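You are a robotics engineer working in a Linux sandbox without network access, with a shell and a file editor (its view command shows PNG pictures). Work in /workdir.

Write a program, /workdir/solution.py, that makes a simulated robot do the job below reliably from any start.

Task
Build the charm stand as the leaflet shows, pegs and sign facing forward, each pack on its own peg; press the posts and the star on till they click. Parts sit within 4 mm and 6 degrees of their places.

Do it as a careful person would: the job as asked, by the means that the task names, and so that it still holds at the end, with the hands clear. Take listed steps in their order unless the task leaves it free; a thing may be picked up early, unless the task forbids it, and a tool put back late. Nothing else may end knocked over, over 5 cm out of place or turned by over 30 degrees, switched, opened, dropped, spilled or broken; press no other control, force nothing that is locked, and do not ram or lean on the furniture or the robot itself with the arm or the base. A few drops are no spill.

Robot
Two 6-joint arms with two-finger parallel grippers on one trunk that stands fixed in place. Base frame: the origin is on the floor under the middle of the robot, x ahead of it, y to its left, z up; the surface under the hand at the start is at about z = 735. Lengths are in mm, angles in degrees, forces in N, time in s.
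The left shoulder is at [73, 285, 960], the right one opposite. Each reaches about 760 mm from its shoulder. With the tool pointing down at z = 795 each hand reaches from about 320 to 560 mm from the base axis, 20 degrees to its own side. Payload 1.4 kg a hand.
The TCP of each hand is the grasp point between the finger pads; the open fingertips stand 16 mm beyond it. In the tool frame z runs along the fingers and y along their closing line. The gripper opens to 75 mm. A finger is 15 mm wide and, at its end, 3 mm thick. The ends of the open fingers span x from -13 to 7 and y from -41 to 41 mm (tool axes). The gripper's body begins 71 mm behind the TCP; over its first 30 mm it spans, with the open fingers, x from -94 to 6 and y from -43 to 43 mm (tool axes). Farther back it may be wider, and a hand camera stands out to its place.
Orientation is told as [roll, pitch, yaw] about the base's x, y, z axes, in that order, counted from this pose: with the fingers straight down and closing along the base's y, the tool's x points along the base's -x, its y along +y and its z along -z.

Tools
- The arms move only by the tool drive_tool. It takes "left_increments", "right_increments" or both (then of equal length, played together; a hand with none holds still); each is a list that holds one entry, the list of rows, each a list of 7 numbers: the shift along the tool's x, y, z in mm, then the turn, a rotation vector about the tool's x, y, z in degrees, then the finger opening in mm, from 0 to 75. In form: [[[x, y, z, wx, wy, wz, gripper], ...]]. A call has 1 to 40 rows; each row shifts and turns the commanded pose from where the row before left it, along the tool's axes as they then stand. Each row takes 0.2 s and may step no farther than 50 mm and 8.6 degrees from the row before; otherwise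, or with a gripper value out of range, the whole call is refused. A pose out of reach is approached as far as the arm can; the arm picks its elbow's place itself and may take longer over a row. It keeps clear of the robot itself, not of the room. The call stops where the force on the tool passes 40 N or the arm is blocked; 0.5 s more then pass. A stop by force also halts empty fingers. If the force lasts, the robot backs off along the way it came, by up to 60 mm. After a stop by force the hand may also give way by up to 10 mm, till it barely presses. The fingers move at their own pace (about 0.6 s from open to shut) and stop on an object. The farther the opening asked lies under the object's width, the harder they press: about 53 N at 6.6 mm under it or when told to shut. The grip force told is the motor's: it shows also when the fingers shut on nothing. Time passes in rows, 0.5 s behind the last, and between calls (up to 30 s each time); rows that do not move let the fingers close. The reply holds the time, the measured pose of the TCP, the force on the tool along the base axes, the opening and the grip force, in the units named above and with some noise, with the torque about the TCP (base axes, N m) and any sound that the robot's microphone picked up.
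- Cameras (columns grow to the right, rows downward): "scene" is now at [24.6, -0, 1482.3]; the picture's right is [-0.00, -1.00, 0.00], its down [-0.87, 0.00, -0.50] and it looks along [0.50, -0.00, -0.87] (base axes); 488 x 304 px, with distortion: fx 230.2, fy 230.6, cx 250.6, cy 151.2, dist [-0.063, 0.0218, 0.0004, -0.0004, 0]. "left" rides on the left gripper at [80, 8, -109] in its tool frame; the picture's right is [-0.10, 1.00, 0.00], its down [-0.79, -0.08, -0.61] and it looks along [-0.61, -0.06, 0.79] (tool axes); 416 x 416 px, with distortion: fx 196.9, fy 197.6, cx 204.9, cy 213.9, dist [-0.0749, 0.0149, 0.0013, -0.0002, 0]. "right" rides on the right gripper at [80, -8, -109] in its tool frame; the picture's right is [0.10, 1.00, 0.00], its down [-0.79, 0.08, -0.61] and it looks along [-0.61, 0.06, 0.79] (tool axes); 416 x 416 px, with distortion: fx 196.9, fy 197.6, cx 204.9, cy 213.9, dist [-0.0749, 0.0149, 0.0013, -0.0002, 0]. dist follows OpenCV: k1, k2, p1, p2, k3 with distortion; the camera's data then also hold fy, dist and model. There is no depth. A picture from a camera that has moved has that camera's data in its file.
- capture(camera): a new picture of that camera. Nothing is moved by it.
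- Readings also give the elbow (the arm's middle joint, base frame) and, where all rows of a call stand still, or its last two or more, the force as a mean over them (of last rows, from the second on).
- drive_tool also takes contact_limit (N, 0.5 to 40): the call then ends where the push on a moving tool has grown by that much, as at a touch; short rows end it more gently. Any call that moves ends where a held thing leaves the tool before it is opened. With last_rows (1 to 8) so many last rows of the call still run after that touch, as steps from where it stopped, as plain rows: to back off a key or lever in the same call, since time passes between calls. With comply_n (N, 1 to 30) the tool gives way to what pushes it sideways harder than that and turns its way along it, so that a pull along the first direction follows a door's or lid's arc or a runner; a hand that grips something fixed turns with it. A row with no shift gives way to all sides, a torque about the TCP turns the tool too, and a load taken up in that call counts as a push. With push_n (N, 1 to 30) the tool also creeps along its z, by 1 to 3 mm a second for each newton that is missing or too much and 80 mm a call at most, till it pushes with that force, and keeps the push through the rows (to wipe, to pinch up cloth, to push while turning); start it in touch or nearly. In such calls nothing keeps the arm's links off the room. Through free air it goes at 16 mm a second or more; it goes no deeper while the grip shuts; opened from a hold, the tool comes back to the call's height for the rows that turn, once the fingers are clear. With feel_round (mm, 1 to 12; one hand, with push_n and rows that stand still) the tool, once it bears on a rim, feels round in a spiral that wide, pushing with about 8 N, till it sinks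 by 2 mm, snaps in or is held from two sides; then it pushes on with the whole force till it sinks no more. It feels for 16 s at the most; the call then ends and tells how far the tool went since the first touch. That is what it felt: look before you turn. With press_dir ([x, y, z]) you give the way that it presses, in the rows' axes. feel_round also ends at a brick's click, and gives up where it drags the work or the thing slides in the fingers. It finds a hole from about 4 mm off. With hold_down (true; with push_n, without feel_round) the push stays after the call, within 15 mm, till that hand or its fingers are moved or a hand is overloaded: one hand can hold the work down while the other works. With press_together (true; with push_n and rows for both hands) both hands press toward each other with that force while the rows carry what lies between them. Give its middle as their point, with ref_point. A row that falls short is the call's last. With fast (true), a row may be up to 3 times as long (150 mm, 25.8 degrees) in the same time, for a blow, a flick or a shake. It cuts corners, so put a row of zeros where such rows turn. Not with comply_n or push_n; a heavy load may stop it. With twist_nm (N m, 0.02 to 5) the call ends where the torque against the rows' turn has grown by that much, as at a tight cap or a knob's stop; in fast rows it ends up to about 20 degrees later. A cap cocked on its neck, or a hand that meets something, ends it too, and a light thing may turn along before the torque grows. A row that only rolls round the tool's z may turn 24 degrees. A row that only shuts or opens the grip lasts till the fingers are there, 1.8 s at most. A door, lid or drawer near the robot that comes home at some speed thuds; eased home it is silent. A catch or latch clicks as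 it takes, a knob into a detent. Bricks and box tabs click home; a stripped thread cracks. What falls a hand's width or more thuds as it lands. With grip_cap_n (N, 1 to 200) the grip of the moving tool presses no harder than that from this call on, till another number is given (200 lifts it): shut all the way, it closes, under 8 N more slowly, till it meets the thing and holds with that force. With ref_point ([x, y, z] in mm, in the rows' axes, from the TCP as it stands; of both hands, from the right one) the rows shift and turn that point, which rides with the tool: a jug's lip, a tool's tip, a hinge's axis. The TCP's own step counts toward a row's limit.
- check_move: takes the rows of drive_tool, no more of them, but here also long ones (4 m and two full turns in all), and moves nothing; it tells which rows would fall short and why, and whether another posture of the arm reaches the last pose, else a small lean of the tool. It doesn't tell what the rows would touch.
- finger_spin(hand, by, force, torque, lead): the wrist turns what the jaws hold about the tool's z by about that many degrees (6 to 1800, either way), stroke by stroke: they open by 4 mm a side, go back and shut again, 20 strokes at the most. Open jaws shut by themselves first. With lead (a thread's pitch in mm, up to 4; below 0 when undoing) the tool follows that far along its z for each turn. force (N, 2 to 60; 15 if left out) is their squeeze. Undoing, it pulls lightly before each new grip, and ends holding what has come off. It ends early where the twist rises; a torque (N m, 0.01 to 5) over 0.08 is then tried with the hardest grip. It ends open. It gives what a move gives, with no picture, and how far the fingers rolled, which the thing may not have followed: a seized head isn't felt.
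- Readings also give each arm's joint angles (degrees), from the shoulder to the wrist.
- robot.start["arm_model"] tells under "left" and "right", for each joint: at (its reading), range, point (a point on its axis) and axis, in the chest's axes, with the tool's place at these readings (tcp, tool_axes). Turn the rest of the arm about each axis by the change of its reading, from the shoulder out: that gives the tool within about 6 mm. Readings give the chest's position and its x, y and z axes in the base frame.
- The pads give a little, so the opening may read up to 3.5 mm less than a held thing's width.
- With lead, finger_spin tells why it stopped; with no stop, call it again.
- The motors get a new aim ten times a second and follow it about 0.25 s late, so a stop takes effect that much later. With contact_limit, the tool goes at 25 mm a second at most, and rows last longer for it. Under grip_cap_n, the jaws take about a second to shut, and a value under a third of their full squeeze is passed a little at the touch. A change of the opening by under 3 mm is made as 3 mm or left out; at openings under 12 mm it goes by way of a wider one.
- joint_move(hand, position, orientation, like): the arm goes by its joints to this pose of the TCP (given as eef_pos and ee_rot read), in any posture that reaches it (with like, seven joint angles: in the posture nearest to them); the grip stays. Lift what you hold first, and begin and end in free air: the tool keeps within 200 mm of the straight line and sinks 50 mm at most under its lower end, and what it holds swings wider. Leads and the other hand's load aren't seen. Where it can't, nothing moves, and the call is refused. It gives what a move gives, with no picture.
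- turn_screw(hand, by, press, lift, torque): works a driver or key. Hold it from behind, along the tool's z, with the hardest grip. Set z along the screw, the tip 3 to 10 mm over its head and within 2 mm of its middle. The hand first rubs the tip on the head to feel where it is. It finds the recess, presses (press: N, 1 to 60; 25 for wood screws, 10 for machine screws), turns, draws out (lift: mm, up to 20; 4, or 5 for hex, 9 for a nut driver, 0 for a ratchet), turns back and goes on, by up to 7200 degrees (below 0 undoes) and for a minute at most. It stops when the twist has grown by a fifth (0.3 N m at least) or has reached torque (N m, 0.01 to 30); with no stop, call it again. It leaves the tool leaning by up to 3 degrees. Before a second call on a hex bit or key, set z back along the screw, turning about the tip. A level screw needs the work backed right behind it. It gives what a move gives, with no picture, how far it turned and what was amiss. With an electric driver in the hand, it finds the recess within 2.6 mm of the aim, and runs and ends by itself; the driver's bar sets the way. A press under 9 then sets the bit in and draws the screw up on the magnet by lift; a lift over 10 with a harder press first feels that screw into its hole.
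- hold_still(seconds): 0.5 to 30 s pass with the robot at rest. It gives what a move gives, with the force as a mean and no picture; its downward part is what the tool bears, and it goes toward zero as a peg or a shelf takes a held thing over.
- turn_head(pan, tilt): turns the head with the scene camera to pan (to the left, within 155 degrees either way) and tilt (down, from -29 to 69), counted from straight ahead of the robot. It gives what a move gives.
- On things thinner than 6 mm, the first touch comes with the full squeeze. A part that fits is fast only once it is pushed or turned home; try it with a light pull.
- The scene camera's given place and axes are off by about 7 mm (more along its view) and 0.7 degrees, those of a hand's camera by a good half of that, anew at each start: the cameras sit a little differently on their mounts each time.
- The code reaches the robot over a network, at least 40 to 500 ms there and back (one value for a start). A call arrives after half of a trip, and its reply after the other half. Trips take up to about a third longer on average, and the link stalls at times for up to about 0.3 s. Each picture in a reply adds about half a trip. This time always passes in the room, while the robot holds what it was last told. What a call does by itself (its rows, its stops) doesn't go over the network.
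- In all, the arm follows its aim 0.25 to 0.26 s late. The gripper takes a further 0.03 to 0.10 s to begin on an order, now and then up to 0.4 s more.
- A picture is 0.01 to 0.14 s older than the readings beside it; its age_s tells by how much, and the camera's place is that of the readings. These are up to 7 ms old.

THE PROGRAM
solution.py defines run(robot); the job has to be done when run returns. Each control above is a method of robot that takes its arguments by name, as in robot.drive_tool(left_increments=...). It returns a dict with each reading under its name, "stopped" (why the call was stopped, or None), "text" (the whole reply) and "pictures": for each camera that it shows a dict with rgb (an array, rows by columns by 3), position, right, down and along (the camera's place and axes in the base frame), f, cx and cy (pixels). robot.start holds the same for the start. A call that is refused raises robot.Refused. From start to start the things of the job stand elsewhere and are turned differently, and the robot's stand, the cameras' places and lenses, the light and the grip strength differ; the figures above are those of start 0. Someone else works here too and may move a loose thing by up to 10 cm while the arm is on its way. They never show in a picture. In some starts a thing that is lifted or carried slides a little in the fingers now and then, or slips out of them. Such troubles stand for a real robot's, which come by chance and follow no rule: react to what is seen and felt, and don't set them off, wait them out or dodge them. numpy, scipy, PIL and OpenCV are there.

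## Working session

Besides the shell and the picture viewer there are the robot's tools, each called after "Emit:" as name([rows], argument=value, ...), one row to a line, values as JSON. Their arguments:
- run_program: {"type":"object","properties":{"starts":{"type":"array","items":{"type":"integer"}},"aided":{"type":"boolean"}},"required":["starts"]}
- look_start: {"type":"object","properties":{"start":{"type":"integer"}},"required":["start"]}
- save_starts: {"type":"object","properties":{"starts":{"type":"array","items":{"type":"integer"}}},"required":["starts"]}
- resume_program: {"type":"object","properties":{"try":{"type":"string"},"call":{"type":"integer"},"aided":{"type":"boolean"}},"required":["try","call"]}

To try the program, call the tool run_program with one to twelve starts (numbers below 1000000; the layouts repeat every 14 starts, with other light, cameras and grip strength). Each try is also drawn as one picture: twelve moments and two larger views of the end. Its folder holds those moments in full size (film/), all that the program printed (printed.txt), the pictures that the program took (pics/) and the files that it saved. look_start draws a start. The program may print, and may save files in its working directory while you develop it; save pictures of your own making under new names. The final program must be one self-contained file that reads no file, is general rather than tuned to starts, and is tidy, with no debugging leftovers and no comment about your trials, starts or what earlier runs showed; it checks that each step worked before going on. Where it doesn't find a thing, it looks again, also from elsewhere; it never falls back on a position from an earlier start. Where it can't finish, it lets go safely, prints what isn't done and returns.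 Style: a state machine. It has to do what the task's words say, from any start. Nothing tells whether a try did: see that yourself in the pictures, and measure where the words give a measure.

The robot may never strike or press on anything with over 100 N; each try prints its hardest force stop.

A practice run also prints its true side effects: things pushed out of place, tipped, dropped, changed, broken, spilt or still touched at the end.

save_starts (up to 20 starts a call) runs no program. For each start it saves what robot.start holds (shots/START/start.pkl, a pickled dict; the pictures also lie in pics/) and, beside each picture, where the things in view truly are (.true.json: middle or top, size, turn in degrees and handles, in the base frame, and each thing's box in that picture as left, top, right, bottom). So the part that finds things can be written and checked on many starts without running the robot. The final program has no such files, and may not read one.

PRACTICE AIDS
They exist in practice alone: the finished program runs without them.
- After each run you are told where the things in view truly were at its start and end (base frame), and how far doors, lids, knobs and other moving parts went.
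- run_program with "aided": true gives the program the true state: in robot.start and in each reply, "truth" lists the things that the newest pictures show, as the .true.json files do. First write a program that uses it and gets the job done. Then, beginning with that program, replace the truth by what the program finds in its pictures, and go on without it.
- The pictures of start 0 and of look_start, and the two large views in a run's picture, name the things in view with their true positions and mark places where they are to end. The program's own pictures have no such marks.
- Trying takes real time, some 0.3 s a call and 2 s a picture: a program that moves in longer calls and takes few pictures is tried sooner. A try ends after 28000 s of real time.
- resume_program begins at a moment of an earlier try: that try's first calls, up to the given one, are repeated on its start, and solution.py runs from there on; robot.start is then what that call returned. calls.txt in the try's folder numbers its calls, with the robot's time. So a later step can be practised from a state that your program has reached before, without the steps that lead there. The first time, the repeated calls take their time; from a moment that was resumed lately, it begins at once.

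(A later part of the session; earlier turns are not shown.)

```bash
cd /workdir; cat dev/replay.py dev/truth.py tmp/t3.py tmp/t4.py; ls runs runs/*011* | head -50
```

```text
"""python3 dev/replay.py run "[calls]" scale ncols [crop] [raw] -> tmp/a.png"""
import sys,glob,pickle,importlib;sys.path[:0]=['/workdir/src','/workdir/dev']
from f_job import *
np.set_printoptions(precision=2,suppress=True,linewidth=200)
def rundir(n): return sorted(glob.glob(f'/workdir/runs/{int(n):03d}_*'))[0]
def load(n): return pickle.load(open(rundir(n)+'/log.pkl','rb'))
def restore(s):
    parts=[Part(k,c) for k,c,*_ in s['parts']];B=Belief(parts);B.state=s['state'].copy()
    if s['cov'] is not None: B.covariance=s['cov'].copy()
    B.joints=dict(s['joints']);B.opening=dict(s['opening']);B.mats=dict(s['mats'])
    for p,(k,c,car,loc,m) in zip(parts,s['parts']): p.carrier=parts[car] if isinstance(car,int) else car;p.local=loc;p.misses=m
    return B
def data(e):
    d=dict(e['data']);d['rgb']=cv2.imdecode(d['rgb'],1);return d
def draw(B,pic,rgb,k=3,raw=False):
    im=cv2.resize(np.ascontiguousarray(rgb[:,:,::-1]),None,fx=k,fy=k,interpolation=cv2.INTER_CUBIC);cam=B.camera_slope(pic)[0]
    for p in [] if raw else B.known():
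        seen=inv(cam)@B.where(p);m=visible_marks(pic,p.body,seen,B.others(pic,p,seen),6/k)
        for u in pic.project(place(seen,m.points)):
            x,y=np.round((u+.5)*k-.5).astype(int);d=1+(k>1.6);im[y:y+d,x:x+d]=(0,0,255) if p.kind!='pack' else (0,255,0)
    return im
def sheet(ims,nc):
    h=max(i.shape[0] for i in ims);w=max(i.shape[1] for i in ims)
    ims=[cv2.copyMakeBorder(i,0,h-i.shape[0],0,w-i.shape[1],0) for i in ims]
    while len(ims)%nc: ims.append(ims[0]*0)
    cv2.imwrite('/workdir/tmp/a.png',np.vstack([np.hstack(ims[i:i+nc]) for i in range(0,len(ims),nc)]))
if __name__=='__main__':
    L={e['call']:e for e in load(sys.argv[1]) if e['kind']=='pic'};k=float(sys.argv[3]);ims=[]
    crop=eval(sys.argv[5]) if len(sys.argv)>5 else (0,130,416,416)
    for c in eval(sys.argv[2]):
        if c not in L: continue
        e=L[c];B=restore(e['after']);d=data(e);im=draw(B,B.prepare(d,e['camera']),d['rgb'],k,'raw' in sys.argv)
        if e['camera']!='scene': im=im[::-1,::-1]
        l,t,r,b=(np.array(crop if e['camera']!='scene' or len(sys.argv)>5 else (36,0,452,286))*k).astype(int);im=np.ascontiguousarray(im[t:b,l:r])
        cv2.putText(im,str(c),(4,18),0,.7,(0,255,255),2);ims.append(im)
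    sheet(ims,int(sys.argv[4]))
"""python3 dev/truth.py run name -> changes of the true pose of things with that name"""
import sys;sys.path.insert(0,'/workdir/dev')
from replay import *
L=load(sys.argv[1]);last=None
for e in L:
    if e['kind']=='pic' and e['truth']:
        t=[(x['centre'],x['yaw'],x['tilt']) for x in e['truth'] if sys.argv[2] in x['name']]
        if t and t!=last: print(e['call'],t);last=t
import sys;sys.path[:0]=['/workdir/src','/workdir/dev']
from c_belief import *
import pickle,time,vis0,kin
np.set_printoptions(precision=2,suppress=True,linewidth=170)
def mkparts():
    return [Part('foot','wood'),Part('leaflet','white'),Part('sign','teal'),Part('rail','white'),Part('rail','white')]+[Part('pack',c) for c in 'red blue green purple pink yellow'.split()]+[Part('post','wood') for _ in range(4)]+[Part('star','gold')]
def rd(B,o):
    for h in SIDES: B.read(h,inverse(h,kin.read(o,h))[0],o[h+'_gripper_width'])
YAWS={'foot':range(-40,41,8),'leaflet':range(-30,31,6),'sign':range(-64,65,8),'rail':range(-64,65,8),'pack':range(-75,76,15),'post':range(-45,45,15),'star':range(-60,61,30)}
def err(B,p,truth):
    c=[(np.linalg.norm(M[:2,3]-B.where(p)[:2,3]),M) for k,M,n in truth if k==p.kind and (k!='pack' or p.colour in n)]
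    if not c: return None
    M=min(c,key=lambda x:x[0])[1];y=yaw_of(inv(M)@B.where(p))
    return np.r_[B.where(p)[:3,3]-M[:3,3],(y+45)%90-45 if p.kind=='post' else y]
def draw(B,pic,rgb,k=3):
    im=cv2.resize(np.ascontiguousarray(rgb[:,:,::-1]),None,fx=k,fy=k,interpolation=cv2.INTER_CUBIC);cam=B.camera_slope(pic)[0]
    for p in B.known():
        seen=inv(cam)@B.where(p);m=visible_marks(pic,p.body,seen,B.others(pic,p,seen),5/k)
        for u in pic.project(place(seen,m.points)):
            x,y=np.round((u+.5)*k-.5).astype(int);im[y:y+2,x:x+2]=(0,0,255) if p.kind!='pack' else (0,255,0)
    return im
if __name__=='__main__':
  ims=[]
  for s in eval(sys.argv[1]):
    o=pickle.load(open(f'shots/{s}/start.pkl','rb'));B=Belief(mkparts());rd(B,o);t=time.time()
    pic=B.prepare(o['pictures']['scene'],'scene');truth=vis0.start_truth(s);out=[]
    for p in B.parts:
        fit,at=B.find(pic,p,[(np.eye(4),YAWS[p.kind])])
        if convincing(fit): B.put(p,None,at,np.eye(6));e=err(B,p,truth);out.append('%s %.2f/%.2f/%.1f %s'%(str(p)[:4],fit.edges,fit.colour,fit.share,'' if e is None else '[%d %d]'%(np.linalg.norm(e[:2]),e[3])))
        else: out.append(str(p)[:4]+' --'+('' if fit is None else '%.2f/%.2f'%(fit.edges,fit.colour)))
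    print(s,'%.1fs'%(time.time()-t),' | '.join(out));ims.append(draw(B,pic,o['pictures']['scene']['rgb'],2))
  if len(ims)%2: ims.append(ims[0]*0)
  cv2.imwrite('tmp/a.png',np.vstack([np.hstack(ims[i:i+2]) for i in range(0,len(ims),2)]))
import sys;sys.path[:0]=['/workdir/src','/workdir/dev']
from e_plan import *
import pickle,time,vis0,kin,json
np.set_printoptions(precision=0,suppress=True,linewidth=170)
def layout(s):
    seen={}
    for k in range(s,34,14):
        for c in ['scene','left','right']:
            for t in json.load(open(f'/workdir/shots/{k}/pics/000_{c}.true.json'))['things']: seen[t['name'],tuple(t['centre'])]=t
    out=[]
    for o in vis0.truth_objs([seen[k] for k in sorted(seen)]):
        if not any(np.linalg.norm(o[1][:3,3]-p[1][:3,3])<5 for p in out): out.append(o)
    return out
def seats(F):
    S=[];at=lambda x,y,z:F@pose((22+x,y,z))
    for lv,cols in enumerate((['red','yellow','blue'],['pink','purple','green'])):
        z=18+80*lv
        S+=[('post',None,at(0,y,z),40*Z) for y in (112,-112)]+[('rail',None,at(0,0,z+66),45*Z)]+[('pack',c,at(-30.5,y,z+66+9+2.3-58),-45*X+4*Z) for c,y in zip(cols,(66,0,-66))]
    return S+[('sign',None,at(0,0,178),35*Z),('star',None,at(0,0,214),30*Z)]
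def desc(a):
    t=a.at@a.grip.tool;r=kin.to_rpy(t[:3,:3]);return '%s w%d p%d y%d c%.1f'%(a.hand[0],a.grip.width,-r[1],r[2],a.cost)
if __name__=='__main__':
  for s in eval(sys.argv[1]):
    objs=layout(s);parts=[Part(k,n.split()[0]) for k,M,n in objs];B=Belief(parts)
    for h in SIDES: B.read(h,inverse(h,PARKED[h])[0],75)
    for p,(k,M,n) in zip(parts,objs): B.put(p,None,M,np.eye(6))
    foot=[p for p in parts if p.kind=='foot']
    if not foot or len(parts)<15: print(s,'incomplete',len(parts));
    if not foot: continue
    foot=foot[0];Pl=Planner(B);out=[];t0=time.time()
    for kind,col,goal,way in seats(foot.local):
        opts=[p for p in parts if p.loose and p.kind==kind and col in(None,p.colour)];res=None
        if not opts: out.append(kind+' none');continue
        for p in opts:
            ob=Pl.obstacles(p);r=Pl.direct(p,goal,way,ob,ob)
            if r and (res is None or r[0].cost+r[1].cost<res[1][0].cost+res[1][1].cost): res=p,r
        if res: p=res[0];out.append('%s %s>%s'%(col or kind,desc(res[1][0]),desc(res[1][1]).split()[-1]))
        else:
            for p in opts:
                ob=Pl.obstacles(p);r=Pl.relay(p,goal,way,ob,ob,ob)
                if r: break
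            if not r:
                tk=Pl.accesses(p,[p.local],30*Z,ob,10);print('   ',s,col or kind,p.local[:2,3],int(yaw_of(p.local)),'takes',[desc(a) for a in tk[:3]])
            out.append('%s RELAY %s to %s %d'%(col or kind,desc(r[0]),r[1].at[:2,3],yaw_of(r[1].at)) if r else '%s FAIL at %s'%(col or kind,p.local[:2,3]))
        B.put(p,foot,inv(foot.local)@goal,np.eye(6))
    print(s,'%.0fs'%(time.time()-t0),foot.local[:2,3],' | '.join(out))
runs:
002_start1
003_start0
004_start0
005_start0
005_start13
005_start3
006_start0
007_start0
009_start0
010_start12
011_start12
012_start12

runs/011_start12:
calls.txt
film
film.png
log.pkl
out.txt
pics
printed.txt
solution.py
```

View /workdir/start0/pics/000_scene.png

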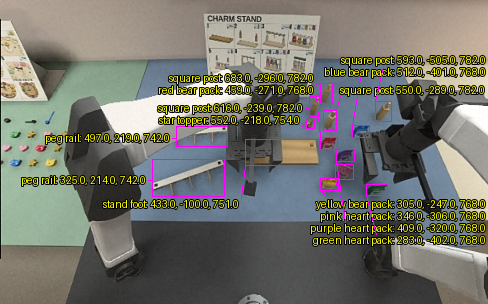

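```bash
cd /workdir && grep -E "STATE|real" runs/011_start12/out.txt | awk '{printf "%s:%s:%s  ", $1,$2,$4} END {print ""}' | fold -w 200; tail -2 runs/011_start12/out.txt | cut -c1-200; grep reply runs/011_start12/out.txt | head -12 | cut -c1-220; cat tmp/x1.py
```

```text
0:0:survey  4:6:calibrate  21:65:choose  21:65:pick  34:91:carry  35:98:fit_on  97:183:let_go  100:188:choose  100:188:pick  108:210:carry  109:216:fit_on  156:280:let_go  159:285:choose  159:285:pick
  169:308:carry  170:314:fit_on  194:346:let_go  197:351:choose  197:351:pick  205:374:carry  206:379:hang  227:408:let_go  230:413:choose  230:413:pick  240:434:carry  241:440:hang  263:471:let_go  2
66:476:choose  266:476:pick  279:502:carry  280:507:hang  306:542:let_go  309:547:choose  309:547:pick  318:569:carry  319:574:fit_on  352:619:let_go  355:624:choose  355:624:pick  368:647:carry  369:
653:fit_on  431:737:let_go  434:742:choose  434:742:pick  444:765:carry  445:772:fit_on  485:828:let_go  488:834:choose  488:834:pick  498:859:carry  499:868:hang  521:900:let_go  524:904:choose  524:
904:pick  535:930:carry  536:937:hang  562:974:let_go  565:979:choose  565:979:pick  578:1007:carry  579:1010:set_down  586:1020:let_go  589:1025:choose  589:1025:pick  598:1044:carry  599:1052:hang  
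632:1100:let_go  635:1105:choose  635:1105:pick  645:1131:carry  646:1137:fit_on  647:1137:1616.49  
647 1137   pic left 
647 1137 real 1616.49 cpu 111.61
86 168    reply {'heard': 'snap'}
142 261    reply {'heard': 'snap'}
416 717    reply {'heard': 'snap'}
627 1093    reply {'heard': 'pop'}
def run(robot):
    out=[]
    def jm(h,T):
        r=Rotation.from_matrix(T[:3,:3]@FINGERS_DOWN[:3,:3].T).as_euler('xyz',degrees=True)
        return robot.joint_move(hand=h,position=[float(v) for v in T[:3,3]],orientation=[float(v) for v in r])
    def rec(tag,h,T,r):
        out.append((tag,h,T,{k:v for k,v in r.items() if k.startswith(h) or k=='time'}))
    def go(tag,h,T0,T1,still=3):
        tw=twist_between(T0,T1)/np.repeat([1,DEG],3)
        r=robot.drive_tool(**{h+'_increments':[[[*map(float,tw),75.]]+[[0,0,0,0,0,0,75.]]*still]});rec(tag,h,T1,r);return T1
    h='right'
    jm('left',PARKED['left'])
    for name,T0 in (('A',pose((450,-200,950),-20*Z)@pose(turn=-37*Y)@FINGERS_DOWN),('B',pose((450,-50,950),90*Z)@pose(turn=-30*Y)@FINGERS_DOWN)):
        for tag,step,n in (('z1.5',pose(-1.5*Z),20),('z5',pose(-5*Z),8),('x.3',pose(.3*X),30),('x1',pose(1*X),15)):
            T=T0;rec(name+tag,h,T,jm(h,T))
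            for s in (step,inv(step)):
                for i in range(n): T=go(name+tag,h,T,s@T)
        T=T0;rec(name+'jm',h,T,jm(h,T))
        for i in range(20):
            T=pose(-1.5*Z)@T;rec(name+'jm',h,T,jm(h,T))
        for j,d in ((1,.08),(2,.08),(3,.15)):
            T=T0;rec(name+'J%d'%(j+1),h,T,jm(h,T));q=inverse(h,T)[0]
            for s in (1,-1):
                for i in range(20):
                    q[j]+=s*d;T=go(name+'J%d'%(j+1),h,T,forward(h,q).tool[0])
    _pickle.dump(out,open('x.pkl','wb'))
```

```bash
cd /workdir && sed -n 1,110p runs/011_start12/out.txt | cut -c1-190
```

```text
0 0 STATE survey
4 6   pic scene 
4 6 discover foot (0.93 1.00 1.00) [422.  -96.4 735. ]/-0
4 6 discover leaflet (0.86 0.88 1.00) [ 628.  -161.4  735. ]/-8
4 6 discover sign (0.91 0.86 1.00) [643.7 194.6 735. ]/29
4 6 discover rail (0.85 1.00 1.00) [408.3 234.9 735. ]/4
4 6 discover rail (0.85 1.00 1.00) [538.  217.6 735. ]/0
4 6 discover red pack (0.89 0.83 1.00) [ 442.9 -305.1  735. ]/23
4 6 discover yellow pack (0.86 0.86 1.00) [ 321.  -205.3  735. ]/47
4 6 discover blue pack (0.66 0.98 1.00) [ 490.3 -475.5  735. ]/-6
4 6 discover pink pack (0.72 0.99 1.00) [ 299.1 -348.5  735. ]/31
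4 6 discover purple pack (0.69 1.00 1.00) [ 455.  -403.9  735. ]/13
4 6 discover green pack (0.73 0.97 1.00) [ 287.5 -477.   735. ]/16
4 6 discover post (0.82 1.00 1.00) [ 530.5 -240.2  735. ]/-5
4 6 discover post (0.80 0.99 1.00) [ 540.8 -288.5  735. ]/-39
4 6 discover post (0.80 1.00 1.00) [ 612.1 -459.4  735. ]/-24
4 6 discover post (0.78 0.99 1.00) [ 537.3 -398.   735. ]/-27
4 6 discover star (0.79 0.94 1.00) [545.7 -81.8 735. ]/-29
4 6   pic scene 
4 6 STATE calibrate
6 28   pic left foot:94/99/98
8 32   pic left foot:93/99/100
10 36   pic left foot:96/99/62
12 42   pic left foot:92/99/41
15 51   pic right foot:95/99/92
17 55   pic right foot:91/99/89
19 59   pic right foot:87/99/70
21 65   pic right foot:90/98/44
21 65 STATE choose
21 65 move post post0@112 <right w22 at[ 538. -404.  779.] pitch37 yaw60 open42 back[-12. -21.  47.] c0.1> <right w22 at[439.  16. 797.] pitch37 yaw0 open42 back[-24.  -0.  47.] c0.1>
21 65 STATE pick
23 72   pic right foot:90/99/81 *post:87/100/100
25 76   pic right foot:88/99/80 *post:90/100/98
33 89 closed 21.20 58.60
34 91 STATE carry
35 98 STATE fit_on
36 98   pic right foot:90/99/53 *post:87/100/74
36 98 align [-3.6 -3.3 13.2] [-0.3  0.1  1.4]
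45 111   pic right foot:93/100/48 *post:81/100/74
45 111 align [ 1.  -1.2 -1.2] [-0.2  0.1 -0. ]
50 117   pic right foot:91/100/48 *post:86/100/71
50 117 align [-0.2  0.1 -1.5] [-6.8  0.3  0.3]
54 123   pic right foot:90/100/50 *post:87/100/71
54 123 align [ 1.5  0.5 -0.3] [-0.  0. -0.]
55 125 lower [ 0.1  0.  18.4] [-0.3 -0.6 -0.9] [ 0.1 -0.   0.1]
56 126 lower [-0.1 -0.  18.2] [ 1.2  0.6 -0.3] [ 0.1 -0.   0.1]
57 128 lower [-0.1 -0.1 18.1] [ 0.9  0.8 -0.5] [ 0.1 -0.1  0.1]
58 129 lower [-0.1  0.9 17.7] [ 0.  -0.5  0.2] [0.2 0.  0.2]
59 131 lower [ 0.1  0.3 17.2] [-0.5 -0.9  0.4] [ 0.2 -0.   0.1]
60 132 lower [-0.4 -0.3 14.9] [-1.2 -1.3  0.5] [-0.  -0.2  0.1]
61 134 lower [-0.5 -0.  12.9] [-0.7 -1.   0.7] [-0.  -0.3  0.2]
62 135 lower [ 2.1  1.3 11.8] [-1.2 -1.8  0.9] [ 0.2 -0.3  0.2]
63 136 lower [ 0.6 -0.6 10. ] [0.2 0.3 0.6] [ 0.  -0.6  0.2]
64 138 lower [-0.4 -0.5  9.3] [ 0.3 -0.1  0.4] [-0.1 -0.6  0.2]
65 139 lower [0.9 0.4 7.7] [-2.  -2.3  1.1] [-0.2 -0.9  0.3]
66 141 lower [ 0.2 -0.3  6.8] [0.3 0.3 0.8] [-0.3 -1.   0.3]
67 142 lower [ 0.2 -0.1  5.3] [-0.1 -1.   1.2] [-0.3 -0.9  0.3]
68 144 lower [0.2 0.2 4.2] [ 0.3 -0.5  1.2] [-0.3 -0.9  0.3]
69 145 lower [0.6 0.5 2.1] [-1.8 -2.6  1.1] [-0.4 -1.   0.3]
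70 146 lower [0.4 0.7 1.5] [-2.1 -2.6  1.6] [-0.4 -1.2  0.4]
71 148 lower [0.4 0.1 0.9] [-0.5 -0.2  2.5] [-0.5 -1.3  0.3]
72 149 lower [ 0.9 -0.1 -0.3] [-1.7 -1.5  3.6] [-0.4 -1.3  0.2]
73 151 lower [ 0.8  0.1 -1.1] [-2.  -1.1  4.2] [-0.4 -1.5  0.2]
74 152 lower [ 0.9 -0.4 -1.8] [-2.  -1.3  6.3] [-0.4 -1.6  0.2]
75 154 lower [ 0.9 -0.4 -1.9] [-1.7 -0.5  6.5] [-0.2 -1.7  0.1]
76 155 lower [ 0.9 -0.2 -2. ] [-3.7 -2.8  6.3] [-0.2 -1.9  0.3]
77 156 lower [ 0.3  0.3 -2.3] [-2.1 -2.2  7.3] [-0.1 -2.   0.4]
78 156   pic right foot:93/100/39 *post:89/100/71
78 156 touch -2.33 [-0.4 -3.8 -0.9]
79 158 press [ 0.2 -3.5 -1.3] [-3.1 -2.7  9.9]
80 160 press [ 0.9 -2.5 -1.6] [-4.4 -3.3 11.7]
81 161 press [ 1.7 -2.  -1.9] [-6.9 -4.  14.6]
82 163 press [ 1.7 -2.1 -2.1] [-5.5 -2.3 15.6]
83 164 press [ 1.8 -1.2 -2.9] [-7.4 -3.7 17.7]
84 166 press [ 1.8  0.3 -3.4] [-7.3 -3.5 17.8]
85 167 press [ 1.9  0.7 -3.7] [-6.1 -2.7 18.1]
86 168    reply {'heard': 'snap'}
86 168 press [ 1.9  1.8 -4.5] [-7.1 -3.4 18.7]
87 170 press [ 1.9  1.9 -5. ] [-11.2  -6.7  21.9]
88 171 press [ 2.   2.3 -5.5] [-12.   -6.9  24.1]
89 173 press [ 2.1  2.9 -6. ] [-14.2  -7.5  26.4]
90 174 press [ 2.3  3.1 -7. ] [-14.9  -7.2  28.4]
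91 175 press [ 2.2  3.1 -7.1] [-13.   -6.2  28.4]
92 177 press [ 2.5  3.3 -8.6] [-13.6  -5.9  28.6]
93 177   pic right foot:67/100/39 *post:87/100/65
93 177 pressed [-0.6  3.1 -4. ]
97 183 STATE let_go
100 188   pic right foot:88/99/48 *post:89/100/100
100 188 check post [1.2 1.6 0.6] [ 0.1  0.1 -0.8]
100 188 STATE choose
100 188 move post post0@-112 <right w22 at[ 607. -458.  779.] pitch37 yaw-6 open42 back[-24.   3.  47.] c0.1> <right w22 at[ 445. -214.  797.] pitch37 yaw89 open42 back[  0. -24.  47.] c0.1>
100 188 STATE pick
102 199   pic right *post:88/100/100
104 202   pic right *post:92/100/100
107 208 closed 20.90 57.60
108 210 STATE carry
109 216 STATE fit_on
110 216   pic right foot:88/100/80 *post:89/100/76
110 216 align [-4.6  0.2 12.9] [0.4 0.7 0.1]
119 229   pic right foot:86/100/75 *post:87/100/76
119 229 align [0.2 0.4 0.1] [-0.2  0.1 -0.1]
119 229 lower [-0.4  0.2 18.1] [ 2.  -0.3 -0.8] [-0.2  0.1 -0.1]
120 231 lower [-0.3  0.1 17.9] [ 1.7 -0.2 -0.2] [-0.2  0.1 -0.2]
121 232 lower [ 0.6  0.6 17. ] [ 0.6 -0.3  0.3] [-0.4 -0.  -0.2]
122 234 lower [ 1.9  0.6 16.4] [-2.   0.2  0.1] [-0.5 -0.1 -0.2]
123 235 lower [ 0.2  0.3 15.3] [0.2 0.2 0.4] [-0.2 -0.2 -0.2]
124 237 lower [-0.   0.5 12.9] [-2.1 -0.1 -0. ] [ 0.3 -0.2 -0.2]
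125 238 lower [ 0.1 -0.5 12.2] [-1.8  0.2  0.4] [ 0.4 -0.2 -0.3]
126 240 lower [-0.6  0.2 10.9] [-0.8  0.5  1.3] [ 0.6 -0.3 -0.3]
127 241 lower [-0.5  0.2  9.7] [-1.9  0.4  0.1] [ 0.7 -0.3 -0.3]
```

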